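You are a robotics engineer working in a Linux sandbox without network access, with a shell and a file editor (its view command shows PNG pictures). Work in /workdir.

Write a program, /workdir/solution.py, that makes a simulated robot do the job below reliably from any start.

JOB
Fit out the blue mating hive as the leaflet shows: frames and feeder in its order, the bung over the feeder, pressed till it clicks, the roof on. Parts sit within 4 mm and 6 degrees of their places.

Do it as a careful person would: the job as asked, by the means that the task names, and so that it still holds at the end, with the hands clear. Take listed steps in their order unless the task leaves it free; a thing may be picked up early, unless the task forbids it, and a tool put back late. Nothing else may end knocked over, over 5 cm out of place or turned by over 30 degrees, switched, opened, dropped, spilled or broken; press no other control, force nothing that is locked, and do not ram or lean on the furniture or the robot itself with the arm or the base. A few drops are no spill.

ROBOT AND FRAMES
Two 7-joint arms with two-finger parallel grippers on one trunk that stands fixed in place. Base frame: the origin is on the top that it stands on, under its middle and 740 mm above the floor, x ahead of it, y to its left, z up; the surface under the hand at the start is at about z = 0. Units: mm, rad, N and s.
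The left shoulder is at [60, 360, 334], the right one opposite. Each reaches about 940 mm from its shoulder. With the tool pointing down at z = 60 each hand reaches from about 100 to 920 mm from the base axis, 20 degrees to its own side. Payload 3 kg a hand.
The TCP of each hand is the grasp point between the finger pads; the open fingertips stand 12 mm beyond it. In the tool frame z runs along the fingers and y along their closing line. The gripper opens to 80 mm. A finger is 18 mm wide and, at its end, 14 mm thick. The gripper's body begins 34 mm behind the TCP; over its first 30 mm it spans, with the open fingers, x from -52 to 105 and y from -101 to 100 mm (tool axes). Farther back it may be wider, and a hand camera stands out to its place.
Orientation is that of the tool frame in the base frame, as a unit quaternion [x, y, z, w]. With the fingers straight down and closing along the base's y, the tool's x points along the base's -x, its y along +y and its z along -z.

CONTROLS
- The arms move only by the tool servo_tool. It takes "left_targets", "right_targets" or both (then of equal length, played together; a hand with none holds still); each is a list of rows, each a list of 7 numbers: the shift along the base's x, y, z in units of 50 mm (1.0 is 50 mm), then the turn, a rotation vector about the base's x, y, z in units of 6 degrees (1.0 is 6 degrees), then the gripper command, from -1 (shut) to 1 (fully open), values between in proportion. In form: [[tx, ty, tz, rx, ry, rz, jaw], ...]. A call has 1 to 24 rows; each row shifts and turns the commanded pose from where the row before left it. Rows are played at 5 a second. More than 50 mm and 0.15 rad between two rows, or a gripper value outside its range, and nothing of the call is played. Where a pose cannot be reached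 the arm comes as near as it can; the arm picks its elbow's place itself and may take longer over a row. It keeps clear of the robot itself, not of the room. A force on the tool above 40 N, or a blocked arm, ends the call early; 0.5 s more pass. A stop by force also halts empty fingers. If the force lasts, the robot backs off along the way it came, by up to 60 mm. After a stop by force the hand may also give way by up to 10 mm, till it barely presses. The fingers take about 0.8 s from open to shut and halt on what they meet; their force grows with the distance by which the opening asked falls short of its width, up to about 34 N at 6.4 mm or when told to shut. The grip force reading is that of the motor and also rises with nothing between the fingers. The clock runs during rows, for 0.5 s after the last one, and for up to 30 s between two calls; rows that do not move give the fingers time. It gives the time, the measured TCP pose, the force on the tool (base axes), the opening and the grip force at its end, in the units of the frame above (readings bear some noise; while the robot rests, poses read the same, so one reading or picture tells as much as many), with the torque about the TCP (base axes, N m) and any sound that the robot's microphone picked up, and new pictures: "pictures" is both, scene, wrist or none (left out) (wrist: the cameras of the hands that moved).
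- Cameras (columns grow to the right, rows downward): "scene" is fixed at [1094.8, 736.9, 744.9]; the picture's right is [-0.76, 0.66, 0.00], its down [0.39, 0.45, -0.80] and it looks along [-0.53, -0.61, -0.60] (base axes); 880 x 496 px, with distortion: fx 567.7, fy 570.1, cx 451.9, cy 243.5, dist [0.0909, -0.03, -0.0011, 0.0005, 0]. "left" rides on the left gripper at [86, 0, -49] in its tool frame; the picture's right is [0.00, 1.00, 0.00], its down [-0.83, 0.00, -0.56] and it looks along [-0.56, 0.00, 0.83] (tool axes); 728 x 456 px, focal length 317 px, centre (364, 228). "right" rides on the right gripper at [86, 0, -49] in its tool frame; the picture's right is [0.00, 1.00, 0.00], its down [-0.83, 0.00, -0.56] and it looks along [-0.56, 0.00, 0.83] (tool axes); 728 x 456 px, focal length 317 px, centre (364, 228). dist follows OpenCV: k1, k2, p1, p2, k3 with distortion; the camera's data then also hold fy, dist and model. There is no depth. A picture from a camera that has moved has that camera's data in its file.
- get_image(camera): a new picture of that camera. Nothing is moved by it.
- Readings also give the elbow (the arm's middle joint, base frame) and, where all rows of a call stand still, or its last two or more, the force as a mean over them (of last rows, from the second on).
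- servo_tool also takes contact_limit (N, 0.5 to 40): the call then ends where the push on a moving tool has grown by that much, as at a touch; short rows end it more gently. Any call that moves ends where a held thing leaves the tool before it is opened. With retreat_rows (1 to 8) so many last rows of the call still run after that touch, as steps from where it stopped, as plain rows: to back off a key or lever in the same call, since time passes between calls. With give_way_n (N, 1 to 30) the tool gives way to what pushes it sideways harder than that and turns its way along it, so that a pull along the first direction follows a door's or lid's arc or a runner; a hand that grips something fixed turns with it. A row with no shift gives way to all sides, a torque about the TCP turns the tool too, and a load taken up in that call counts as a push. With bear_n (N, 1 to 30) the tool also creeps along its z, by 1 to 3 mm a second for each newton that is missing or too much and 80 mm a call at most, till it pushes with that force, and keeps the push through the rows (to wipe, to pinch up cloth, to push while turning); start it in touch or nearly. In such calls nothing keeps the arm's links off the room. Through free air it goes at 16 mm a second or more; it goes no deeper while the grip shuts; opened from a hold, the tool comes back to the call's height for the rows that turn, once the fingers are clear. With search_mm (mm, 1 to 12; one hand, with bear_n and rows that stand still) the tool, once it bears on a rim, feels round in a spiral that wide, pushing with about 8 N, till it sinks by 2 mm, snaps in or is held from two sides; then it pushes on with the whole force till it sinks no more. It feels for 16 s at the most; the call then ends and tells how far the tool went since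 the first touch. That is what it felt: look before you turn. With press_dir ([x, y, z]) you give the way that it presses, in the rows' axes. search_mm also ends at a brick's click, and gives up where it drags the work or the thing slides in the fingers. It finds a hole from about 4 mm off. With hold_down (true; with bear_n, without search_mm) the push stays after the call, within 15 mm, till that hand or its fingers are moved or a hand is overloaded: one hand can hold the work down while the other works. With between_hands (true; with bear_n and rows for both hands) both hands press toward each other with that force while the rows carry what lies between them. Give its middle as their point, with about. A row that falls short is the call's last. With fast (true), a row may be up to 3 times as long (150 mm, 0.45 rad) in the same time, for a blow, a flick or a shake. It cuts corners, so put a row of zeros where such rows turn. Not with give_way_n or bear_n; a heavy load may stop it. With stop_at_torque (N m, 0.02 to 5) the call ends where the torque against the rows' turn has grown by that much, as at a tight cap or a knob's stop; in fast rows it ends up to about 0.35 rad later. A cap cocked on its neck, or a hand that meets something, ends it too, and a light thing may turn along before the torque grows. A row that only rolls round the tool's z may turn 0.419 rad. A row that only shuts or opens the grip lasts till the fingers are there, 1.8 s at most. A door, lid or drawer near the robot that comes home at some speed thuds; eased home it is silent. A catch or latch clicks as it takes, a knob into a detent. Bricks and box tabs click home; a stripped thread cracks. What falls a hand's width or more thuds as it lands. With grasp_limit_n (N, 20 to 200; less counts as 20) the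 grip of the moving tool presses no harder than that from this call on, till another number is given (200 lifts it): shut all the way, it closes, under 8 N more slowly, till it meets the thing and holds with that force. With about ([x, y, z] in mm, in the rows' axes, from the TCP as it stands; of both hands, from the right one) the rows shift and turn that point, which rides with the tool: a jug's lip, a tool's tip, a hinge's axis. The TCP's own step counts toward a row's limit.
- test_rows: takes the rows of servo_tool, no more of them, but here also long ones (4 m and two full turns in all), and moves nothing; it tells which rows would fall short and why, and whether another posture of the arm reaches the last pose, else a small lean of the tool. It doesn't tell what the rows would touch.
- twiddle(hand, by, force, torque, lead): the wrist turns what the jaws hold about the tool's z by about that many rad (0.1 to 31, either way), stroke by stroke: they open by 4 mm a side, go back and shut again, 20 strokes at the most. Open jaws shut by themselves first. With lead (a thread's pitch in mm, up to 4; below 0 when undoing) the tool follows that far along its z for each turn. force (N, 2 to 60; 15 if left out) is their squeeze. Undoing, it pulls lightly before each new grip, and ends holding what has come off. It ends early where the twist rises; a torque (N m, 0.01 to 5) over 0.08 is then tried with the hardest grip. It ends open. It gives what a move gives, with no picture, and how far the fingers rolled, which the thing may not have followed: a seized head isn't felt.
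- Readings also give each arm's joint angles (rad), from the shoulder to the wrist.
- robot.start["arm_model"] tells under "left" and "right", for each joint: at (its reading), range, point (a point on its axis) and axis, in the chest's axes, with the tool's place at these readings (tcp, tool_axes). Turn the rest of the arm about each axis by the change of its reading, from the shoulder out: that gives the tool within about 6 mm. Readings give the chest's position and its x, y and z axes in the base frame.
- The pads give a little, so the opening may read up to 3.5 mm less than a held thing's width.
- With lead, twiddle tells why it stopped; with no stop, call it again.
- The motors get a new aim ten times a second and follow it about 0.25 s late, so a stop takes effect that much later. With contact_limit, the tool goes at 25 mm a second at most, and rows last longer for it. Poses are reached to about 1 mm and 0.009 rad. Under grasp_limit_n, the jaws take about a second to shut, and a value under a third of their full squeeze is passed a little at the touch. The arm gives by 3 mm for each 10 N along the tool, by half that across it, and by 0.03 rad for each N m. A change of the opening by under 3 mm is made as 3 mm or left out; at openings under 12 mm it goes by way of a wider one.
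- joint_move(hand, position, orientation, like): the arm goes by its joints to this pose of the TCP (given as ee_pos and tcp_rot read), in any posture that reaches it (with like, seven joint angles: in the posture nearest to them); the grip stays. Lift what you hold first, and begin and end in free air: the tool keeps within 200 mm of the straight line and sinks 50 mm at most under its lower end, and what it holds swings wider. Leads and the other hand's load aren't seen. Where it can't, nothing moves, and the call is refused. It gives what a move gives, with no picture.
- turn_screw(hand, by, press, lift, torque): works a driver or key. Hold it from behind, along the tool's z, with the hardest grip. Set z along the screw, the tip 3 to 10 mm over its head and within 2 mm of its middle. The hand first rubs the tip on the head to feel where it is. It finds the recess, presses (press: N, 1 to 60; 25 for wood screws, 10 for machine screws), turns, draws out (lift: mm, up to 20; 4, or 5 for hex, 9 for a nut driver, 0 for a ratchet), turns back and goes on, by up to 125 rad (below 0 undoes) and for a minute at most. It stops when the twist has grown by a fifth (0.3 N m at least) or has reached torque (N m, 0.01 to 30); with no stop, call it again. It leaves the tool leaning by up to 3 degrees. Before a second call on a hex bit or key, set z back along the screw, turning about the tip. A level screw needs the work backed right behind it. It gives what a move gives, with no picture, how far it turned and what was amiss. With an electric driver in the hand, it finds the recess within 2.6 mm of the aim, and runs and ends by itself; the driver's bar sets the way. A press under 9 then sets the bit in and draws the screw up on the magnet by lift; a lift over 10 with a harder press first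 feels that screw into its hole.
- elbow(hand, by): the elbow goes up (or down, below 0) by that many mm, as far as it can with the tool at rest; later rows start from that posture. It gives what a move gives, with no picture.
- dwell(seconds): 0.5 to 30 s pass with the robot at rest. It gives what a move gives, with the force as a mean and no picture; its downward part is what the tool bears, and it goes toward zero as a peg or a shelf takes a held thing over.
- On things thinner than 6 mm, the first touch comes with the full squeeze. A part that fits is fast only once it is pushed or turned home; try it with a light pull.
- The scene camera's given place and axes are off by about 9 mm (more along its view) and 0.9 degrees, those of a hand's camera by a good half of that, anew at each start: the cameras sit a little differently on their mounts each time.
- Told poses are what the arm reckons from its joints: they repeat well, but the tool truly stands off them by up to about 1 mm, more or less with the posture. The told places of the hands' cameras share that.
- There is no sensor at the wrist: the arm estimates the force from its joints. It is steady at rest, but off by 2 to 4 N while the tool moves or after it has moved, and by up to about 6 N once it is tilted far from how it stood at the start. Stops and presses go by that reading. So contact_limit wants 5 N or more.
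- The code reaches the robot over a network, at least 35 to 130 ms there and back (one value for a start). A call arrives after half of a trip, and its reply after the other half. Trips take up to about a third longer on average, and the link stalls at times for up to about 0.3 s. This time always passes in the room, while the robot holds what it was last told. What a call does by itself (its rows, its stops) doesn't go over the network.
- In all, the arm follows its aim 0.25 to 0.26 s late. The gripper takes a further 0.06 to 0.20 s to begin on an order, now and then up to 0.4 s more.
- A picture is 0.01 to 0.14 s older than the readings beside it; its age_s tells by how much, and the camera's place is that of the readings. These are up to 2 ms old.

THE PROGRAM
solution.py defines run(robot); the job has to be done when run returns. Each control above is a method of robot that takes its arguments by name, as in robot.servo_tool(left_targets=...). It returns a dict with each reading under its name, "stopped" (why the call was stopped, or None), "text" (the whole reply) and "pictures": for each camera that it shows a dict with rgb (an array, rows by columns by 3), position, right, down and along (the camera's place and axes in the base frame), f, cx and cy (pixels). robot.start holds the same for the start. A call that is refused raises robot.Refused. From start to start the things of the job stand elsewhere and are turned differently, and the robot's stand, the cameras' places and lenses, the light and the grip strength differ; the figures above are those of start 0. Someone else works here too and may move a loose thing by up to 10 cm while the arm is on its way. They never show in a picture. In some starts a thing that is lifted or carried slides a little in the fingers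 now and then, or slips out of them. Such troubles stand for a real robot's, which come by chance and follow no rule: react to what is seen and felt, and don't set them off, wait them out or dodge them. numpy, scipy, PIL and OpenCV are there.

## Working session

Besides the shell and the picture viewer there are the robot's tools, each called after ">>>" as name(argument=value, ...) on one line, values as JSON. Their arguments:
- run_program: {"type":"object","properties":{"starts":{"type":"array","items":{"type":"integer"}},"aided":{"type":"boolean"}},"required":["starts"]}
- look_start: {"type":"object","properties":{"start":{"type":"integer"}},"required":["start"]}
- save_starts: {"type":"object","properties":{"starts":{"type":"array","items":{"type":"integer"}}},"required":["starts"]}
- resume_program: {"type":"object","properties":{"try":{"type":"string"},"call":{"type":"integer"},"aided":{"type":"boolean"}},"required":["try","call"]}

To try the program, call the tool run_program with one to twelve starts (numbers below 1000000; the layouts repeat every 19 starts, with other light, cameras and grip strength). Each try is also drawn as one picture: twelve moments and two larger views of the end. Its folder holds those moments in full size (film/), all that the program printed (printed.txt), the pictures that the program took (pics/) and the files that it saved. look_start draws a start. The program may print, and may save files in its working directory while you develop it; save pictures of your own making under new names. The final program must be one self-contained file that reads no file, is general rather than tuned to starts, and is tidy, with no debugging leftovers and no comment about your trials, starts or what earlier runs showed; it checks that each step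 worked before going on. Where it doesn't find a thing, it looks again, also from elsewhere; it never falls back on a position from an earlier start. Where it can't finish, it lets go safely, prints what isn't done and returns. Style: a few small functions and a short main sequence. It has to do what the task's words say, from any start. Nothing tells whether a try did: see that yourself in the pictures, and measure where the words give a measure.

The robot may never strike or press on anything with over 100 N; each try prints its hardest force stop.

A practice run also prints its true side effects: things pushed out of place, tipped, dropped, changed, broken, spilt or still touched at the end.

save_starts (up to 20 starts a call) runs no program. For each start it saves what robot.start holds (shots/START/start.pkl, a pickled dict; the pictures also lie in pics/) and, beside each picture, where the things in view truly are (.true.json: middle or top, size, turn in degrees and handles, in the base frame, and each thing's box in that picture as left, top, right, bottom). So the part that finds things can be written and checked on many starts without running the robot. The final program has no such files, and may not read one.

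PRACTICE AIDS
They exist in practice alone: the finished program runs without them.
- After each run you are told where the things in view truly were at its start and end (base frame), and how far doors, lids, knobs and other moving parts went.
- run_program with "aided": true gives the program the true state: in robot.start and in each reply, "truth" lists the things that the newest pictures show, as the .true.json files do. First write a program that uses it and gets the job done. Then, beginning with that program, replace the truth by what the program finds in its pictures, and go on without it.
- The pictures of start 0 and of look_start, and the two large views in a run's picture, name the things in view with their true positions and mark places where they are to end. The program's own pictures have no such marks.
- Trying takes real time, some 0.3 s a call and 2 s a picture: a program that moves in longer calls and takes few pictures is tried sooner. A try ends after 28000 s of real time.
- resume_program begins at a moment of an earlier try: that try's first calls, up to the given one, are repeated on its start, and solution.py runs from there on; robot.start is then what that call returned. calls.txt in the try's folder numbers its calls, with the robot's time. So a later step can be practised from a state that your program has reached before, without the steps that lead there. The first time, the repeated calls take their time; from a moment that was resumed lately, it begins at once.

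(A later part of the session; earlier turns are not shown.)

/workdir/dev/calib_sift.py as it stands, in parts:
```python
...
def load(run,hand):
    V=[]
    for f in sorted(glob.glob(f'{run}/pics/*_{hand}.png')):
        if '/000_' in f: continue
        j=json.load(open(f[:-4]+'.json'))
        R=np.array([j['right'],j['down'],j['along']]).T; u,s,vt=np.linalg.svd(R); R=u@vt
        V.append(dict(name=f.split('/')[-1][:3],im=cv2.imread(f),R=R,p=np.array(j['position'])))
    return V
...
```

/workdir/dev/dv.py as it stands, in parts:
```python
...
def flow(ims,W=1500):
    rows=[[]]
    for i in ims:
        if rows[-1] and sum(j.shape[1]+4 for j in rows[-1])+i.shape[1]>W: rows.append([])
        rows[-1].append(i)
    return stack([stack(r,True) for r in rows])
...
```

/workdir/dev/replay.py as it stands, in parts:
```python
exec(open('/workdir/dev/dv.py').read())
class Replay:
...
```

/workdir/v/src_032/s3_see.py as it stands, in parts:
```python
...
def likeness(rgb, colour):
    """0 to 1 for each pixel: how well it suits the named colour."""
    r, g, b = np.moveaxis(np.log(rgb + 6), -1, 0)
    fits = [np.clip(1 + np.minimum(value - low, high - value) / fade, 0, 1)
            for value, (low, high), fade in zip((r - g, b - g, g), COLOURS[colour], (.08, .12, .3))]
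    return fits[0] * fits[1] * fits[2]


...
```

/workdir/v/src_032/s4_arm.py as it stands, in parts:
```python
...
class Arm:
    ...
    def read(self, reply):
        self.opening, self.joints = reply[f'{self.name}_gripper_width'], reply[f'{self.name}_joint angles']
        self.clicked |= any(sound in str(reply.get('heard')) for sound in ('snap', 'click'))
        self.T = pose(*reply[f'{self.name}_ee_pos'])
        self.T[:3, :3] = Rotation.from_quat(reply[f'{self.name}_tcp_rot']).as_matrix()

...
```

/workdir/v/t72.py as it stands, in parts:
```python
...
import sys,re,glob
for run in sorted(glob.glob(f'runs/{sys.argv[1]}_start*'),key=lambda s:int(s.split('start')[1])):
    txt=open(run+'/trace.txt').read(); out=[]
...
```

```bash
cd /workdir; sed -n 800,1130p solution.py
```

```text
    return np.vstack([apply(pose(yaw=turn) @ pose(y=opening / 2), FINGERTIP.points) for turn in (0, 180)])


# ---------------------------------------------------------------- finding things

LOOSE = (5, 5, 2, 1, 1, 5)            # spreads of a pose: of a thing that was roughly seen,
ASKEW = (5, 5, 4, 7, 7, 5)            # of one that may lean on something,
STANDING = (8, 8, .2, .05, .05, 3)    # of the hive on the table,
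KNOWN = (2, 2, .6, .12, .12, .8)      # of a thing that was seen from near by,
PLACED = (1.5, 1, 1.5, 1, 1, 3)       # of a part that was let go in its host,
HELD = (1.5, .1, 1, .15, 1, .12)      # and of a part between the fingers, in the tool's axes
NEAR, FAR = (8, 5, 3, 2), (22, 14, 8, 5, 3, 2)
LOOKOUTS = [(x, y, 470) for x in (540, 400) for y in (150, 520, -250)]


class Bench:
    """Both arms and the kit. One arm works at a time; the other waits at its side."""

    def __init__(self, robot):
        self.arms = [Arm(robot, 'left'), Arm(robot, 'right')]
        self.kit = Kit()

    def park(self, arm):
        """Takes a hand aside in a wide arc, on which the upper arm stays upright and clear of the leaflet."""
        if not close(arm.T, arm.home, 30, 30):
            arm.travel(arm.post(0, 520), self.kit)
            arm.travel(arm.home, self.kit)

    def send(self, arm, goal):
        """Takes an empty hand to a pose; an arm that was parked or is twisted first gets its usual posture."""
        self.park(self.arms[arm is self.arms[0]])
        if close(arm.T, arm.home, 30, 30) or abs(arm.joints[0]) > 1.7:
            arm.travel(arm.post(0, np.clip(norm(goal[:2, 3] - arm.shoulder[:2]), 400, 550)), self.kit)
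            arm.untwist()
        arm.travel(goal, self.kit)

    def look(self, arm, poses):
        """A view from the first of these poses that is easy to reach, or from as near to it as the hand gets."""
        arm.set_opening(80)
        with suppress(Setback):
            self.send(arm, max(poses, key=lambda T: min(arm.ease(T), 20)))
        return arm.look()

    def look_down(self, x, y, distance=380, arm=None):
        """A view of a place on the table from above."""
        arm = arm or self.arms[int(y < -60)]
        angles = product((30, 15, 0), (0, -60 * arm.side))
        return self.look(arm, [arm.aimed((x, y, 0), distance, yaw, lean) for lean, yaw in angles])


def best(marked):
    return max(marked, key=lambda pair: pair[0], default=(0, None))


def rate(kit, views, thing, T, sigma=LOOSE, reaches=(5, 3, 2)):
    """Fits a thing near the pose T; gives a mark from 0 to 1 and the fitted pose."""
    (shape, lie), blockers = thing.form(T), kit.placed(thing)
    guess = Guess(shape, T @ inv(lie), sigma)
    fit(views, [guess], blockers, reaches)
    if any(norm(at[:3, 3] - guess.T[:3, 3]) < 20 and other.colour == shape.colour for other, at in blockers):
        return 0, T
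    probes = apply(guess.T, top_probes(shape)[0])
    looks = [(1 + tint(view, shape, guess.T, blockers)) / 2
             * min(1, .5 + .6 * view.shows(probes, view.eye, blockers).mean()) for view in views]
    return guess.support * np.mean(looks), guess.T @ lie


def candidates(kit, view, thing):
    """Poses at which a thing that stands on its mat may be in this view."""
    if thing in kit.frames[:-1]:
        return [kit.frames[-1].T @ pose(40 * k) for k in range(-5, 6)]
    heights = [thing.floor + error for error in ((0, -12, 12) if view.slack[0] > 1 else (0,))]
    found = [T for z in heights for T in search(view, thing.shape, z, view.area, thing.turn, 5)]
    if thing is kit.stand:
        for T in search(view, BUNG, kit.bung.floor, view.area, 1, 3):
            found += search(view, STAND, 0, T[:2, 3:] + (-60, 60), 360, 2)
    if thing in (kit.stand, kit.crown):
        found += [T @ pose(yaw=180) for T in found]
    if thing is kit.bung:
        found.append(kit.stand.T @ pose(-50, 0, thing.floor))
    return found


def spot(kit, views, thing):
    return best(rate(kit, [view], thing, T) for view in views for T in candidates(kit, view, thing))


def look_again(bench, T):
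    """A view of a place from one side."""
    x, y = T[:2, 3]
    return bench.look_down(x, y + 110 * np.sign(y - 200), 360)


def find(bench, thing, views):
    """Finds a thing in the given views or from other places; a doubtful match gets a closer look."""
    for views in chain([views], ([bench.look_down(*place)] for place in LOOKOUTS)):
        mark, T = spot(bench.kit, views, thing)
        if .45 < mark < .74:
            again, other = spot(bench.kit, [look_again(bench, T)], thing)
            mark, T = (mark + again) / 2 + .12 if again and close(T, other, 6, 360) else again, other
        if mark > .66:
            return thing.put(T)
    raise Setback(f'the {thing.name} is not to be seen')


def sightings(kit, view, part, place):
    """The best matches for a part that may lie in any way, on the table or on things, about a place."""
    area = np.reshape(place[:2], (2, 1)) + (-200, 200)
    found = [part.T, part.flat(), *(part.outside(seat, 0) for seat in part.seats())]
    found += search(view, part.shape, part.floor, area, part.turn, 4)
    for (shape, lie), ground in product(part.forms(), (5, 60, 158)):
        turn = part.turn if shape is part.shape else 360
        found += [T @ lie for T in search(view, shape, ground - shape.corners[:, 2].min(), area, turn, 3)]
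    if part is kit.crown:
        found += [T @ pose(yaw=180) for T in found]
    matches = sorted((rate(kit, [view], part, T) for T in found), key=lambda match: -match[0])
    of_each_form = {part.form(T)[0]: (mark, T) for mark, T in matches[:2:-1]}
    return [*matches[:3], *of_each_form.values()]


def triangulate(kit, views, part, starts):
    """Fits a part in views from two sides, which tell how high it lies and how it leans."""
    mark, T = best(rate(kit, views, part, T, LOOSE, reaches) for T in starts for reaches in (NEAR, FAR))
    mark, middle = mark + .04, part.shape.middle
    starts = [*starts, T @ pose(*middle, pitch=180) @ pose(*-middle)]
    for _ in range(2):
        pivot = pose(*apply(T, middle))
        tipped = [pivot @ pose(pitch=pitch, roll=roll) @ inv(pivot) @ T
                  for pitch, roll in ((0, 0), (18, 0), (-18, 0), (0, 18), (0, -18))]
        mark, T = best([(mark, T), *(rate(kit, views, part, T, ASKEW, (12, *NEAR)) for T in [*tipped, *starts])])
        starts = []
    return mark, T


def track_down(bench, part):
    """Finds a part that was moved or has fallen: where it was last known to be, else all over the table."""
    for place, enough in zip([part.T[:2, 3], *LOOKOUTS], chain([.65], repeat(.73))):
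        first = bench.look_down(*place)
        matches = sightings(bench.kit, first, part, place)
        mark, T = matches[0]
        if mark > .4:
            second = look_again(bench, T)
            matches += sightings(bench.kit, second, part, T[:2, 3])
            mark, T = triangulate(bench.kit, [first, second], part, [T for _, T in matches])
        if mark > enough:
            part.astray = False
            return part.put(unspun(T) if part.turn == 1 else T)
    raise Setback(f'the {part.name} is not to be seen')


def measure(kit, view, thing, starts, sigma=LOOSE):
    """Fits a thing that is expected near one of these poses; gives the share of its edges found and the pose."""
    fits, shifts = [], [(0, 0, NEAR), (0, 0, FAR), (7, 0, NEAR), (-7, 0, NEAR), (0, 7, NEAR), (0, -7, NEAR)]
    for (x, y, reaches), T in product(shifts, starts):
        guess = Guess(thing.shape, pose(x, y) @ T, sigma, pose(*T[:3, 3]))
        fit([view], [guess], kit.placed(thing), reaches)
        fits.append((guess.support + guess.clarity - np.hypot(x, y) / 70, guess))
        if guess.support > .85 and len(fits) > len(starts):
            break
    guess = best(fits)[1]
    return guess.support, guess.T


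def refresh(bench, thing, arm=None):
    """Measures a thing that lies flat anew."""
    view = bench.look_down(*thing.T[:2, 3], 420, arm)
    support, T = measure(bench.kit, view, thing, [thing.flat()], STANDING)
    if support > .65:
        thing.put(T)
    else:
        find(bench, thing, [view])


def calibrate(bench, arm, overview):
    """Measures how the camera truly sits on the hand, from views of the hive from several sides."""
    hive, views = bench.kit.hive, [overview]
    middle = apply(hive.T, [0, 0, 100])
    for turn, wish in ((90, 0), (0, 25), (-90, -5)):
        yaw = arm.easy_yaw(middle) + turn * arm.side
        leans = sorted(range(-25, 45, 5), key=lambda lean: abs(lean - wish))
        views.append(bench.look(arm, [arm.aimed(middle, 320, yaw, lean) for lean in leans]))

    def trial(offset, turn):
        mount = arm.mount @ pose(z=offset[2])
        for view in views:
            view.eye = view.tool @ mount
        guess = Guess(hive.shape, pose(*hive.T[:2, 3] + offset[:2], hive.floor, heading(hive.T) + turn), STANDING)
        mount = mount @ fit(views, [guess], reaches=(16, 10, 6, 4, 3, 2))
        return 2 * guess.found - guess.sought, (guess, mount)

    spread = np.diag([9, 9, 14])
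    for offsets in ([(0, 0, 0)], [*spread, *-spread], [*spread, *-spread]):
        guess, arm.mount = best(trial(offset, turn) for offset in offsets for turn in (0, 180))[1]
        hive.put(guess.T)
        if guess.support > .85:
            break
    if guess.support < .7:
        raise Setback(f'the {arm.name} camera could not be calibrated')
    overview.eye = overview.tool @ arm.mount
    arm.slack = overview.slack = (.5, .15)


def survey(bench):
    """Calibrates both cameras and finds all things."""
    kit, views = bench.kit, []
    for arm, y in zip(bench.arms[::-1], (-230, 340)):
        arm.travel(arm.aimed((510, y, 0), 540, 0, 30), kit)
        views.append(arm.look())
    find(bench, kit.hive, views)
    for arm, view in zip(bench.arms[::-1], views):
        calibrate(bench, arm, view)
    for thing in (kit.stand, kit.frames[-1], *kit.parts):
        if thing.local is None:
            find(bench, thing, views)
    x, y, _ = apply(kit.slide.T, SLIDE.middle)
    kit.mat = np.array([np.clip(x, 595, 615), y])
    for frame in kit.frames:
        kit.things.append(Thing('rack', RACK_BAY, 0, 180))
        kit.things[-1].put(frame.T)


# ---------------------------------------------------------------- taking and putting

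def room_about(kit, part, points):
    """How far points keep from other things. Over a fallen part the hand leans far, so it also shuns the leaflet."""
    return min(kit.room(points, part), 30 if part.upright() else (points @ (1, 0, .33)).min() - 340)


def hand_room(kit, part, handle, T):
    """How much room the hand has at this pose; the fingers need less than its body."""
    body, tips = apply(T, HAND.points), apply(T, finger_points(handle.opening))
    return min(room_about(kit, part, body), kit.room(tips, part) + 8, body[:, 2].min() - 10, tilt(T) - 115)


def canted(angle):
    """A sideways tilt of the tool about its pads."""
    return pose(z=8) @ pose(roll=angle) @ pose(z=-8)


def levelled(T):
    """The tool turned so that it closes along a level line; a part that leans sideways follows the fingers."""
    return T @ canted(tool_angles(T)[2])


def plan(bench, part, handles, goals):
    """The best way to take a part to one of the goals, each a list of poses: (arm, handle, hold, cant), its index."""
    kit, choices = bench.kit, []
    handles = [handle for handle in handles if (handle.fallen or part.shape) is part.form(part.T)[0]]
    for handle, (dislike, hold) in ((handle, hold) for handle in handles for hold in handle.holds()):
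        starts = {cant: levelled(part.T @ hold) @ canted(cant) for cant in handle.cants}
        rooms = {cant: hand_room(kit, part, handle, T) for cant, T in starts.items()}
        cant = max(rooms, key=lambda cant: min(rooms[cant], 7) - abs(cant) / 20)
        start = starts[cant]
        for k, goal in enumerate(goals if rooms[cant] > (0 if handle.fallen else 3) else []):
            room = min(rooms[cant], *(hand_room(kit, part, handle, T @ hold) for T in goal))
            way = step_between(part.T, goal[0])
            for arm in bench.arms if room > -4 else []:
                poses = start, raised(start, 60), *(T @ hold for T in goal)
                ease = min(min(arm.ease(T), 2 * room_about(kit, part, arm.wrist(T)) - 12) for T in poses)
                mark = 2 * min(room, 14) + min(ease, 30) - dislike - (norm(way[:2]) + norm(way[3:])) / 30
                if ease > 0:
                    choices.append((mark + 5 * (arm.side > 0), ((arm, handle, hold, canted(cant)), k)))
    return best(choices)[1]


def confirm(bench, arm, part):
    """Measures a part from close by; tells whether it is about where it was expected."""
    view, expected = arm.look(), part.T
    starts = [expected, part.flat()] if part.upright() else [expected]
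    support, T = measure(bench.kit, view, part, starts)
    if support < .7:
        support, T = best([(support + .05, T), measure(bench.kit, view, part, starts, ASKEW)])
    if support < .6:
        track_down(bench, part)
        return False
    part.put(T @ pose(yaw=heading(inv(T) @ expected)) if part.turn == 1 else T)
    return close(expected, part.T, 12, 8)


def reach_down(arm, grasp):
    """Lowers the open fingers; tells whether they got there. Fingertips near the ground may land on a mat's edge."""
    grasp = raised(grasp, max(0, 2 - apply(grasp, finger_points(arm.opening))[:, 2].min()))
    arm.move(raised(grasp, 35))
    return arm.feel(grasp, 5) < (11 if 0 < arm.handle.tips[2] < 3 else 3)


def take(bench, part, arm, handle, hold, cant):
    """Takes a part and lifts it; tells False where it has been moved."""
    arm.handle, arm.clicked = handle, False
    arm.set_opening(handle.opening)
    bench.send(arm, raised(levelled(part.T @ hold) @ cant, 60))
    if not confirm(bench, arm, part):
        return False
    grasp = levelled(part.T @ hold) @ cant
    handle.misses += 1
    if not any(reach_down(arm, grasp @ pose(y=aside)) for aside in (0, 1.5, -1.5)):
        arm.move(raised(arm.T, 50))
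        raise Setback(f'something is in the way of the {part.name}')
    arm.fingers(0)
    if abs(arm.opening - handle.width + .5) > 2.5:
        let_go(arm)
        raise Setback(f'the fingers missed the {part.name}')
    if part.home is None or handle.fallen or part.T[2, 3] < part.floor + 25:
        part.home = part.T
    arm.load, handle.misses = part, 0
    part.put(arm.T @ centred(inv(arm.T @ inv(cant)) @ part.T, hold), arm)
    arm.follow([raised(arm.T, 5), *arm.line(raised(arm.T, 10), raised(levelled(arm.T), 24), 15, 6)])
    return True


def centred(grip, hold):
    """The part's pose in the tool's axes once the fingers have shut and squared it."""
    x, _, z, _, pitch, _ = step_between(np.eye(4), grip @ hold)
    return pose(x, 0, z, pitch=pitch) @ inv(hold)


def release(arm):
    if arm.load:
        arm.load.put(arm.load.T)
        arm.load = None
    arm.fingers(arm.handle.opening)


def let_go(arm):
    """Opens the fingers and lifts the hand off the part."""
    release(arm)
    arm.move(raised(arm.T, 60) @ pose(z=-10))


def detour(kit, part, goal):
    """Poses on a part's way to a goal: the hive is turned far out, where it is clear of the leaflet."""
```

```bash
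cd /workdir; sed -n 1130,1453p solution.py
```

```text
    """Poses on a part's way to a goal: the hive is turned far out, where it is clear of the leaflet."""
    return [pose(470 - T[0, 3], 0, 60) @ T for T in (part.T, goal) if part is kit.hive]


def set_down(bench, arm, part, goal):
    """Stands the held part at a pose, or on what it meets there."""
    via = [T @ inv(part.local) for T in detour(bench.kit, part, goal)]
    for aside in (0, 5, -5):    # a frame may land on a rail of its rack
        target = goal @ pose(y=aside) @ inv(part.local)
        arm.travel(raised(target, 25 + part.droop - min(0, part.shape.corners[:, 2].min())), bench.kit, *via)
        above = arm.feel(raised(target, -1), 2.5, 7)
        if above < 60:
            break
    if part.droop and above > 6:    # it hangs nose down, and lies flat as it is drawn backward
        arm.feel(pose(*goal[:3, 1] * -above) @ target, 2, 15)
    let_go(arm)


def shift(bench, part, *choices):
    """Lays a part at one of the poses in the first of these lists that has one within reach."""
    for _ in range(3):
        plans = ((plan(bench, part, part.handles, [[T, *detour(bench.kit, part, T)] for T in goals]), goals)
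                 for goals in choices)
        (grip, k), goals = next((found for found in plans if found[0]), ((None, None), None))
        if not grip:
            break
        if take(bench, part, *grip):
            return set_down(bench, grip[0], part, goals[k])
    raise NoRoom(f'the {part.name} cannot be taken')


def free_places(kit, part, turn, yaws):
    """Poses for a part that is turned like this: on the slide's mat or, while that is taken, on the crown board."""
    spots = [(*kit.mat + (0, aside), 10) for aside in (0, 45, 90)]
    if part is not kit.slide and kit.slide.parent is None:
        spots = apply(kit.crown.T, [(-85, 0, 8), (75, 0, 8)])
    poses = (pose(*spot, yaw) @ part.shape.lying(turn) for spot, yaw in product(spots, yaws))
    return [T for T in poses if kit.room(apply(raised(T, 8), part.shape.points), part) > 5]


def stand_up(bench, part):
    """Turns a fallen part upright, or from its back on its side. Where room is short, it is only brought out."""
    lie = part.form(part.T)[1]
    turn = (90 if tilt(lie) > 120 else 0) - tilt(lie)
    turned = (free_places(bench.kit, part, pose(pitch=turn + rest) @ lie, range(0, 360, 30)) for rest in (0, 15))
    moved = (free_places(bench.kit, part, lie, yaws) for yaws in ((0, -45, -90), range(45, 226, 45)))
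    shift(bench, part, *turned, *moved)
    track_down(bench, part)


# ---------------------------------------------------------------- fitting

NUDGES = [(0, 0, 0), *(sign * np.array(nudge) for nudge in ((.5, .8, 1), (0, 2.5, 2), (-1, 1.2, .5), (0, 5, 0))
                       for sign in (1, -1))]


def measure_lengthwise(kit, arm, view, frame):
    """Fits a held frame from several guesses, as the edges at its bar's end look much like others."""
    fits = []
    for ahead in range(-6, 7, 2):
        guess = Guess(frame.shape, frame.T @ pose(y=ahead), HELD, arm.T)
        fit([view], [guess], kit.placed(frame), (12, *NEAR))
        fits.append((guess.support + 2 * guess.clarity - abs(ahead) / 100, guess.T))
    frame.put(best(fits)[1], arm)


def line_up(kit, arm, part):
    """Measures the held part and its host in one picture; tells whether the host is where it was."""
    view, trials = arm.look(), []
    if part in kit.frames:
        measure_lengthwise(kit, arm, view, part)
    for sunk, looser in ((0, 1), (3, 1.5), (6, 1.5), (0, 4)):
        held = Guess(part.shape, raised(part.T, -sunk), np.multiply(HELD, looser), arm.T)
        host = Guess(part.host.shape, part.host.flat(), np.multiply(KNOWN, (looser, looser, 1, 1, 1, looser)))
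        fit([view], [held, host], kit.placed(part, part.host), FAR if looser > 2 else (12, *NEAR))
        trials.append((held.support + host.support - looser / 25, (held, host)))
        if min(held.support, host.support) > .78:
            break
    held, host = best(trials)[1]
    if held.support < .53:
        arm.move(raised(arm.T, 40))
        raise Setback(f'the {part.name} has shifted in the fingers')
    part.put(held.T, arm)
    if host.support > .55:
        part.host.put(host.T, part.host.parent)
    return host.support > .55 or host.sought < 30


def enter_corner_first(arm, part, seat):
    """Lowers one corner of a snug board into its host, draws it into the host's corner and levels it."""
    corner = pose(*part.shape.corners.max(0)[:2])
    steps = (-3, 13, 2, 4), (-3, 3, 2, 4), (2.5, 3, 2, 4), (2.5, 3, 0, 4), (2.5, 3, 0, 0), (1, -1, 0, 0)
    poses = [part.outside(seat, height) @ corner @ pose(aside, aside, 0, 0, pitch, -roll) @ inv(part.local @ corner)
             for aside, height, pitch, roll in steps]
    arm.move(poses[0])
    arm.play([T for A, B in pairwise(poses) for T in [*arm.line(A, B, 2.5, 1), B]], contact_limit=14)


def enter_straight(arm, part, seat, nudge):
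    """Moves the part in along its way, aside by the nudge; a peg that meets the rim feels round for its hole."""
    def target(distance):
        aside = part.host.T[:3, :3] @ (nudge * (1 - np.abs(part.way)))
        return pose(*aside) @ part.outside(seat, distance) @ inv(part.local)

    arm.move(target(part.stops[1] - 3))
    arm.feel(target(max(part.depth - 8, part.short, 1)), 1.8, 8)
    if part.peg and part.distance(seat) > part.depth - 3:
        arm.play([arm.T] * 3, bear_n=8, search_mm=3, press_dir=[0, 0, -1])
        return
    for force in (9, 12):
        if part.short + 1.5 < part.distance(seat) < part.depth - 3:
            arm.feel(target(part.short - .5), 4 if part.depth > 30 else 1.5, force)


def insert(kit, arm, part, seat):
    """Brings the held part to its seat; where it is blocked, it backs off and lines up anew."""
    far, near = part.stops
    arm.travel(part.outside(seat, far) @ inv(part.local), kit)
    for nudge in NUDGES if line_up(kit, arm, part) else []:
        arm.move(part.outside(seat, near) @ inv(part.local), 20)
        line_up(kit, arm, part)
        if part is kit.crown:
            enter_corner_first(arm, part, seat)
        else:
            enter_straight(arm, part, seat, nudge)
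        if arm.clicked or part.distance(seat) < part.short + (2.5 if part.short else 4.5):
            return
    arm.move(part.outside(seat, far) @ inv(part.local), 20)
    raise Setback(f'the {part.name} does not find its seat')


def press(arm, bung, seat):
    """Presses the held bung down and lets go of it; tells whether it clicked."""
    arm.play([arm.T] * 8, bear_n=30, press_dir=[0, 0, -1])
    for step in (1, 2):
        if not arm.clicked:
            arm.play(arm.line(arm.T, raised(arm.T, -16), step))
    with suppress(Setback):    # after a press the hand ends lower than it aims
        let_go(arm)
    if arm.clicked:
        bung.put(bung.outside(seat, 0), bung.host)
    return arm.clicked


def push_home(bench, part, arm=None):
    """Pushes the end of a part's handle with the shut fingertips."""
    touch = raised(tool(0, part.shape.corners[:, 1].min() - 12, 2.5, 90, part.handles[0].leans[0]), 15)
    start = part.outside(part.seat, part.distance(part.seat) + 8) @ touch
    if arm:
        release(arm)
        arm.move(start)
    else:
        arm = max(bench.arms, key=lambda arm: arm.ease(start))
        bench.send(arm, start)
    arm.fingers(0)
    arm.feel(part.outside(part.seat, -1) @ touch, 2, 12)
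    arm.move(pose(*part.host.T[:3, :3] @ part.way * 10) @ arm.T)
    arm.move(raised(arm.T, 60))
    return seated(bench.kit, arm, part, part.seat)


def seated(kit, arm, part, seat):
    """Looks whether the part sits in its seat, and notes where it is."""
    view, guesses = arm.look(), []
    for distance in (0, 5, 10):
        own, host = Guess(part.shape, part.outside(seat, distance), PLACED), Guess(part.host.shape, part.host.T, KNOWN)
        fit([view], [own, host], kit.placed(part, part.host))
        guesses.append((own.support + own.clarity - distance / 100, (own, host)))
    own, host = best(guesses)[1]
    part.put(own.T)
    if own.support < .55:
        raise Setback(f'the {part.name} is not seen in its place')
    if host.support > .55:
        part.host.put(host.T, part.host.parent)
    return part.settle(3 if host.support > .55 else 8)


def lay_block_aside(bench):
    block, crown = bench.kit.block, bench.kit.crown
    if crown.shape.gap(crown.T, block.T[None, :3, 3]) > 10:
        refresh(bench, crown)
        shift(bench, block, free_places(bench.kit, block, block.form(block.T)[1], [90]))


def front_room(kit, T):
    """How much room the slide and the hand that fits the block have before the hive at this pose."""
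    block = kit.block
    needed = np.vstack([LANE, apply(block.seat @ pose(y=-block.short) @ block.hold(), HAND.points)])
    return kit.room(apply(T, needed), kit.hive, block, kit.slide)


def move_hive(bench):
    """Stands the hive on the freest bare place near by, its front outward; a slide that lies too near goes first."""
    kit = bench.kit
    hive, y = kit.hive, kit.hive.T[1, 3]

    def taken_up_by(part):
        return apply(part.T, np.vstack([part.shape.points, apply(next(part.handles[1].holds())[1], HAND.points)]))

    if taken_up_by(kit.slide)[:, 0].min() < 490:
        with suppress(NoRoom):
            shift(bench, kit.slide, free_places(kit, kit.slide, pose(), (45, 90)))
    views = [bench.look_down(450, y + side, 450) for side in (-150, 120)]
    covered = covered_table(views, kit.placed(), ((270, 540), (y - 290, y + 290)))
    hands = np.vstack([taken_up_by(kit.slide), taken_up_by(kit.block),
                       *(apply(frame.T @ frame.hold(), finger_points(24)) for frame in kit.frames)])

    def free(T):
        room = min(front_room(kit, T) + 8, 3 * HIVE_BULK.gap(T, covered) - 6,
                   kit.room(apply(T, HIVE_BULK.corners), hive))
        return min(room, HIVE_BULK.gap(T, hands)) + 2 * min(room, 0) - norm(T[:2, 3] - (400, y)) / 100

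    spots = list(product(range(360, 421, 5), y + np.arange(-120, 121, 4)))
    shift(bench, hive, *([max((pose(*spot, 0, yaw) for spot in spots), key=free)] for yaw in (90, 73, 107)))
    refresh(bench, hive)


def clear_front(bench):
    """Makes room for the slide: the block on the crown board, the hive's front turned outward and far enough back."""
    kit = bench.kit
    with suppress(NoRoom):
        lay_block_aside(bench)
    roomy = front_room(kit, kit.hive.T) > -4 and all(plan(bench, p, p.handles, [[p.T]]) for p in (kit.slide, kit.block))
    if abs(wrap(heading(kit.hive.T) - 90)) > 20 or not roomy and kit.hive.home is None:
        move_hive(bench)
    if BLOCK.gap(kit.block.T, apply(kit.hive.T, LANE)) < 5:
        lay_block_aside(bench)


def plan_fitting(bench, part):
    goals = [[part.outside(seat, d) for d in (part.stops[0], part.short)] for seat in part.seats()]
    return plan(bench, part, part.handles[:1], goals)


def make_ready(bench, part):
    """Lays a part on the slide's mat, turned so that it can be taken with the hold that fits it in."""
    now, places = part.T, []
    for T in free_places(bench.kit, part, pose(), range(0, 181, 15)):
        part.put(T)
        if plan_fitting(bench, part):
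            places.append(T)
    part.put(now)
    shift(bench, part, places)


def install(bench, part):
    """Takes a part to its seat and tells whether it sits there; False also where it was only made ready."""
    kit = bench.kit
    if part is not kit.bung and part.settle():
        return True
    if not part.upright():
        return stand_up(bench, part)
    if part.short:
        distance = part.distance(part.seat)
        if distance < part.depth - 3 and close(part.T, part.outside(part.seat, distance), 5, 8):
            return push_home(bench, part)
    if part is kit.slide:
        clear_front(bench)
    choice = plan_fitting(bench, part)
    if not choice and part.short:
        return make_ready(bench, part)
    if not choice:
        raise NoRoom(f'the {part.name} cannot be taken')
    grip, k = choice
    arm, seat = grip[0], part.seats()[k]
    if part is kit.roof:
        refresh(bench, kit.hive, arm)
    if not take(bench, part, *grip):
        return False
    insert(kit, arm, part, seat)
    if part.short:
        return push_home(bench, part, arm)
    if part is kit.bung:
        return press(arm, part, seat)
    let_go(arm)
    return seated(kit, arm, part, seat)


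def put_back(bench):
    """Stands what the hands hold where it was taken from or, failing that, on what lies beneath it."""
    for arm in bench.arms:
        if arm.load:
            with suppress(Setback):
                set_down(bench, arm, arm.load, arm.load.home)
        if arm.load:
            arm.feel(raised(arm.T, 15 - arm.T[2, 3]), 4, 7)
            let_go(arm)


def attempt(bench, part):
    """Installs a part; after a setback it looks for the hive and the part again and starts anew."""
    kit, troubles = bench.kit, Counter()
    for _ in range(10):
        try:
            if part.astray:
                put_back(bench)
                refresh(bench, kit.hive)
                for stray in filter(lambda other: other.astray, kit.parts[::-1]):
                    track_down(bench, stray)
            if install(bench, part):
                return
        except Setback as trouble:
            troubles[str(trouble)] += 1
            if troubles[str(trouble)] > 3:
                raise
            print(f'Trying again, as {trouble}.')
            part.astray = True
    raise Setback(f'the {part.name} would not go into its place')


def run(robot):
    bench = Bench(robot)
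    to_do = list(bench.kit.parts)
    try:
        survey(bench)
        while to_do:
            attempt(bench, to_do[0])
            to_do.pop(0)
    except (Setback, robot.Refused) as trouble:
        print(f'Stopped, as {trouble}. Not fitted:', ', '.join(part.name for part in to_do))
    with suppress(Setback, robot.Refused):
        put_back(bench)
        for arm in bench.arms:
            bench.park(arm)
```

```bash
cd /workdir; cat dev/dv.py | head -80; cat runs/032_start212/pics/024_left.json; head -30 runs/032_start212/calls.txt; wc -l runs/032_start2*/calls.txt; for d in runs/032_start2*; do echo $d $(ls $d/pics/*.png | wc -l); cat $d/printed.txt; done
```

```text
# dev helpers on top of the solution's source parts
import sys,json,glob,pickle,time,os
for _f in sorted(glob.glob('/workdir/src/s[1-9]*.py')): exec(compile(open(_f).read(),_f,'exec'))
np.set_printoptions(suppress=True,linewidth=200,precision=2)
def loadpic(f):
    j=json.load(open(f[:-4]+'.json')); j['rgb']=cv2.imread(f)[...,::-1]; return j
CAMERA=pose(86,0,-49,90,0,-34.3)
def mkview(j,mount=np.eye(4),opening=80):
    told=pose(*j['position']); told[:3,:3]=Rotation.from_matrix(np.array([j['right'],j['down'],j['along']]).T).as_matrix()
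    return View(j,told@inv(CAMERA),CAMERA@mount,opening)
def loadviews(run,mounts=None,opening=80,first=False):
    V={}
    for f in sorted(glob.glob(f'{run}/pics/*.png')):
        n,h=f.split('/')[-1][:-4].split('_')
        if h=='scene' or (n=='000' and not first): continue
        v=mkview(loadpic(f),mounts[h] if mounts else np.eye(4),opening); v.hand=h; V[int(n),h[0]]=v
    return V
def mounts0():
    cal=pickle.load(open('/workdir/runs/003_start0/cal.pkl','rb'))
    return {h:twist(np.r_[x[:3],np.degrees(x[3:6])]) for h,x in cal.items()}
def untwist(T): return step_between(np.eye(4),T)
def draw(v,items,crop=True,sc=2,eye=None,blockers=(),r=1):
    eye=v.eye if eye is None else eye
    im=cv2.resize((255*(v.rgb[...,::-1]/255)**.7).astype(np.uint8),None,fx=sc,fy=sc,interpolation=cv2.INTER_CUBIC); A=[np.zeros((0,2))]
    for k,(sh,T) in enumerate(items):
        i,px,n,o=visible_edges(v,eye,sh,T,[*items[:k],*items[k+1:],*blockers]); A.append(px)
        for p in px: cv2.circle(im,tuple(((p+.5)*sc*16-8).astype(int)),int(16*r),[(255,255,0),(255,0,255),(0,255,0)][k%3],-1,cv2.LINE_AA,4)
    A=np.vstack(A)
    if crop and len(A):
        a=np.maximum(A.min(0)-12,0)*sc; b=(A.max(0)+12)*sc; im=im[int(a[1]):int(b[1]),int(a[0]):int(b[0])]
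    return im
def stack(ims,horiz=False):
    if horiz: return stack([i.transpose(1,0,2) for i in ims]).transpose(1,0,2)
    w=max(i.shape[1] for i in ims)
    return np.vstack([np.pad(i,((0,4),(0,w-i.shape[1]),(0,0))) for i in ims])
def flow(ims,W=1500):
    rows=[[]]
    for i in ims:
        if rows[-1] and sum(j.shape[1]+4 for j in rows[-1])+i.shape[1]>W: rows.append([])
        rows[-1].append(i)
    return stack([stack(r,True) for r in rows])
def ortho(v,T,ex,ey,o,xr,yr,sc,grid=10,eye=None):
    X,Y=np.meshgrid(np.arange(xr[0],xr[1],1/sc),np.arange(yr[1],yr[0],-1/sc))
    uv=v.project(apply(T,np.array(o)+X[...,None]*np.array(ex)+Y[...,None]*np.array(ey)),v.eye if eye is None else eye).astype(np.float32)
    im=cv2.remap(np.ascontiguousarray(v.rgb[...,::-1]),uv[...,0],uv[...,1],cv2.INTER_CUBIC).clip(0,255)
    im=(255*(im/255.)**.7).astype(np.uint8); g=im.copy()
    for x in range(int(np.ceil(xr[0]/grid))*grid,int(xr[1]),grid):
        c=int(round((x-xr[0])*sc)); cv2.line(g,(c,0),(c,im.shape[0]),(0,255,255),1)
        if sc*grid>35 or x%(2*grid)==0:
            for q in (im,g): cv2.putText(q,str(x),(c+1,10),0,.35,(0,255,0),1)
    for y in range(int(np.ceil(yr[0]/grid))*grid,int(yr[1]),grid):
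        c=int(round((yr[1]-y)*sc)); cv2.line(g,(0,c),(im.shape[1],c),(0,255,255),1)
        for q in (im,g): cv2.putText(q,str(y),(0,c-1),0,.35,(0,255,0),1)
    return cv2.addWeighted(im,.72,g,.28,0)
EX,EY,EZ=np.eye(3)
def truth(start):
    """true poses (my origins) of a layout"""
    T={}
    for c in ('scene','left','right'):
        for t in json.load(open(f'/workdir/shots/{start%19}/pics/000_{c}.true.json'))['things']:
            T[t['name'],tuple(t['centre'])]=t
    out=[]
    for (n,c),t in T.items():
        P=pose(c[0],c[1],t['foot_top_z'][0],t['yaw'])
        if n=='hive body': out.append(('hive',P@pose(y=9)))
        elif n=='floor slide': out.append(('slide',P@pose(y=-42)))
        elif n=='entrance block': out.append(('block',pose(c[0],c[1],10,t['yaw'])@pose(y=5)))
        elif 'frame' in n: out.append(({'y':'yellow','b':'brown','f':'green'}[n[0]],raised(P,94)))
        elif n=='crown board': out.append(('crown',P))
        elif n=='queen cage': out.append(('cage',P))
        elif n=='cork bung': out+=[('bung',P),('stand',pose(c[0],c[1],0,t['yaw']-90)@pose(50))]
        elif n=='hive roof': out.append(('roof',pose(c[0],c[1],10,t['yaw'])))
    return out
SH=dict(hive=hive_shape(),slide=SLIDE,block=BLOCK,yellow=frame_shape('yellow'),brown=frame_shape('brown'),green=frame_shape('green'),crown=crown_shape(),cage=CAGE,bung=BUNG,stand=STAND,roof=roof_shape())
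def loadsets():
    out=[]
    for st,k,rgb,T,eye in pickle.load(open('/workdir/v/sets.pkl','rb')):
        out.append((st,k,View(dict(rgb=rgb,f=317,cx=364,cy=228),T,inv(T)@eye,80)))
    return out
TURN=dict(hive=180,slide=360,block=360,yellow=180,brown=180,green=180,crown=360,cage=180,bung=1,stand=360,roof=180)
{"position": [224.4, 150.1, 363.9], "right": [-0.3656, 0.9308, -0.0034], "down": [0.7692, 0.3043, 0.5619], "along": [0.524, 0.2029, -0.8272], "f": 317.0, "cx": 364.0, "cy": 228.0, "age_s": 0.015}1 2.8 s servo_tool
2 2.9 s get_image
3 5.3 s servo_tool
4 5.4 s get_image
5 15.5 s servo_tool
6 18.1 s servo_tool
7 21.5 s servo_tool
8 21.6 s get_image
9 24.9 s servo_tool
10 25.0 s get_image
11 28.2 s servo_tool
12 28.3 s get_image
13 33.8 s servo_tool
14 36.4 s servo_tool
15 39.0 s servo_tool
16 41.0 s joint_move
17 43.6 s servo_tool
18 43.7 s get_image
19 47.2 s servo_tool
20 47.3 s get_image
21 50.7 s servo_tool
22 50.8 s get_image
23 70.2 s servo_tool
24 70.3 s get_image
25 73.4 s servo_tool
26 73.5 s get_image
27 76.9 s servo_tool
28 77.0 s get_image
29 89.0 s servo_tool
30 89.0 s get_image
  256 runs/032_start212/calls.txt
  277 runs/032_start213/calls.txt
  283 runs/032_start214/calls.txt
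  265 runs/032_start215/calls.txt
  252 runs/032_start216/calls.txt
  275 runs/032_start217/calls.txt
  252 runs/032_start218/calls.txt
  281 runs/032_start219/calls.txt
  284 runs/032_start220/calls.txt
  315 runs/032_start221/calls.txt
  253 runs/032_start222/calls.txt
  262 runs/032_start223/calls.txt
 3255 total
runs/032_start212 67
runs/032_start213 73
Trying again, as the entrance block slipped out.
Trying again, as the roof slipped out.
runs/032_start214 71
runs/032_start215 68
Trying again, as the feeder slipped out.
runs/032_start216 67
Trying again, as the floor slide slipped out.
runs/032_start217 67
runs/032_start218 65
runs/032_start219 69
runs/032_start220 67
runs/032_start221 79
Trying again, as the yellow frame does not find its seat.
runs/032_start222 64
runs/032_start223 66
```

```bash
cd /workdir; export OMP_NUM_THREADS=1; cat > v/t90.py <<'E'
exec(open('/workdir/dev/dv.py').read())
run=sys.argv[1]
fs=[f for f in sorted(glob.glob(f'runs/{run}/pics/*.png')) if 'scene' not in f]
ims=[]
for k,f in list(enumerate(fs))[-20:]:
    im=cv2.resize(cv2.imread(f),None,fx=.5,fy=.5,interpolation=cv2.INTER_AREA)
    cv2.putText(im,f'{k-len(fs)} {f.split("/")[-1]}',(3,14),0,.5,(0,255,0),1)
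    ims.append(im)
cv2.imwrite('v/a.png',flow(ims,1500))
E
python3 v/t90.py 032_start212
```

```text
(no output)
```

View /workdir/v/a.png

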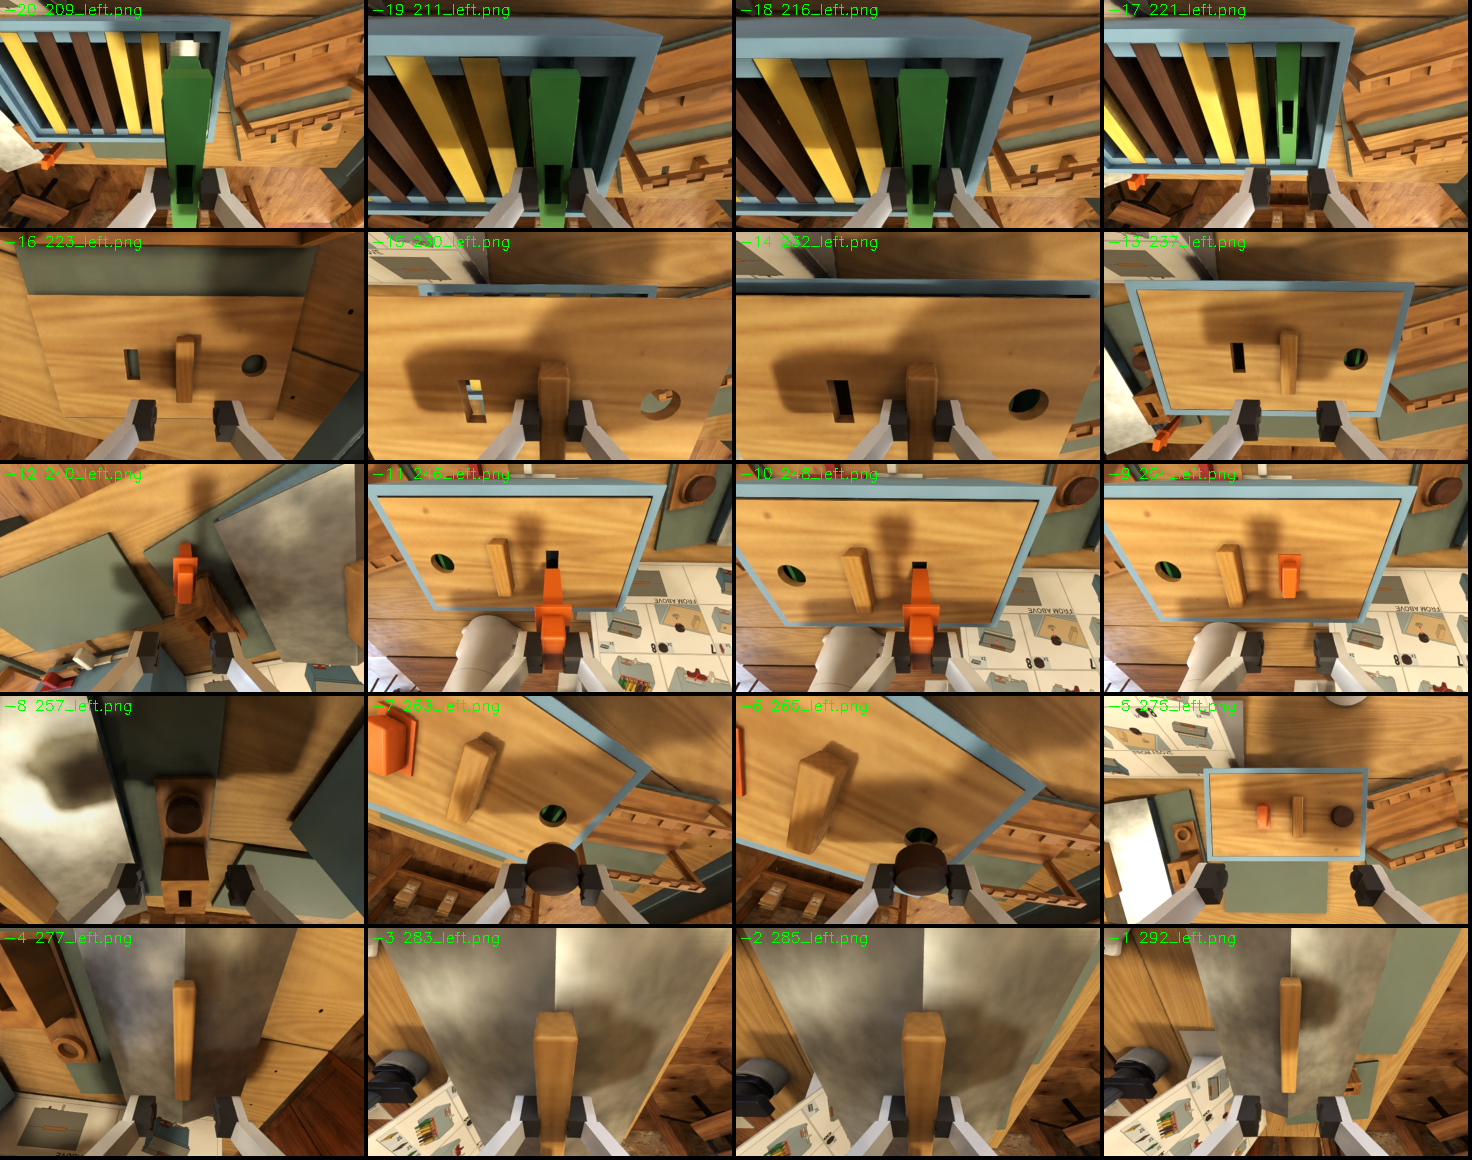

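```bash
cd /workdir; export OMP_NUM_THREADS=1; cat > v/t91.py <<'E'
exec(open('/workdir/dev/dv.py').read())
ims=[]
for run in sorted(glob.glob(f'runs/{sys.argv[1]}_start*')):
    fs=[f for f in sorted(glob.glob(f'{run}/pics/*.png')) if 'scene' not in f]
    rgbs={f:cv2.imread(f) for f in fs[-45:]}
    # last picture with much yellow and green: the frames before the crown board
    def amount(f,c): return likeness(rgbs[f][::4,::4,::-1].astype(np.float32),c).mean()
    k=max(i for i,f in enumerate(fs) if f in rgbs and amount(f,'green')>.012 and amount(f,'yellow')>.02 and amount(f,'blue')>.03)
    # first picture from high up after the cage: the hive before the roof
    later=[f for f in fs[k+10:] if json.load(open(f[:-4]+'.json'))['position'][2]>330]
    for f in (fs[k],later[0] if later else fs[-5]):
        im=cv2.resize(cv2.imread(f),None,fx=.5,fy=.5,interpolation=cv2.INTER_AREA)
        cv2.putText(im,f'{run.split("start")[1]} {f.split("/")[-1][:-4]} ({fs.index(f)-len(fs)})',(3,14),0,.5,(0,255,0),1)
        ims.append(im)
cv2.imwrite('v/a.png',flow(ims,1500))
E
python3 v/t91.py 032
```

```text
(no output)
```

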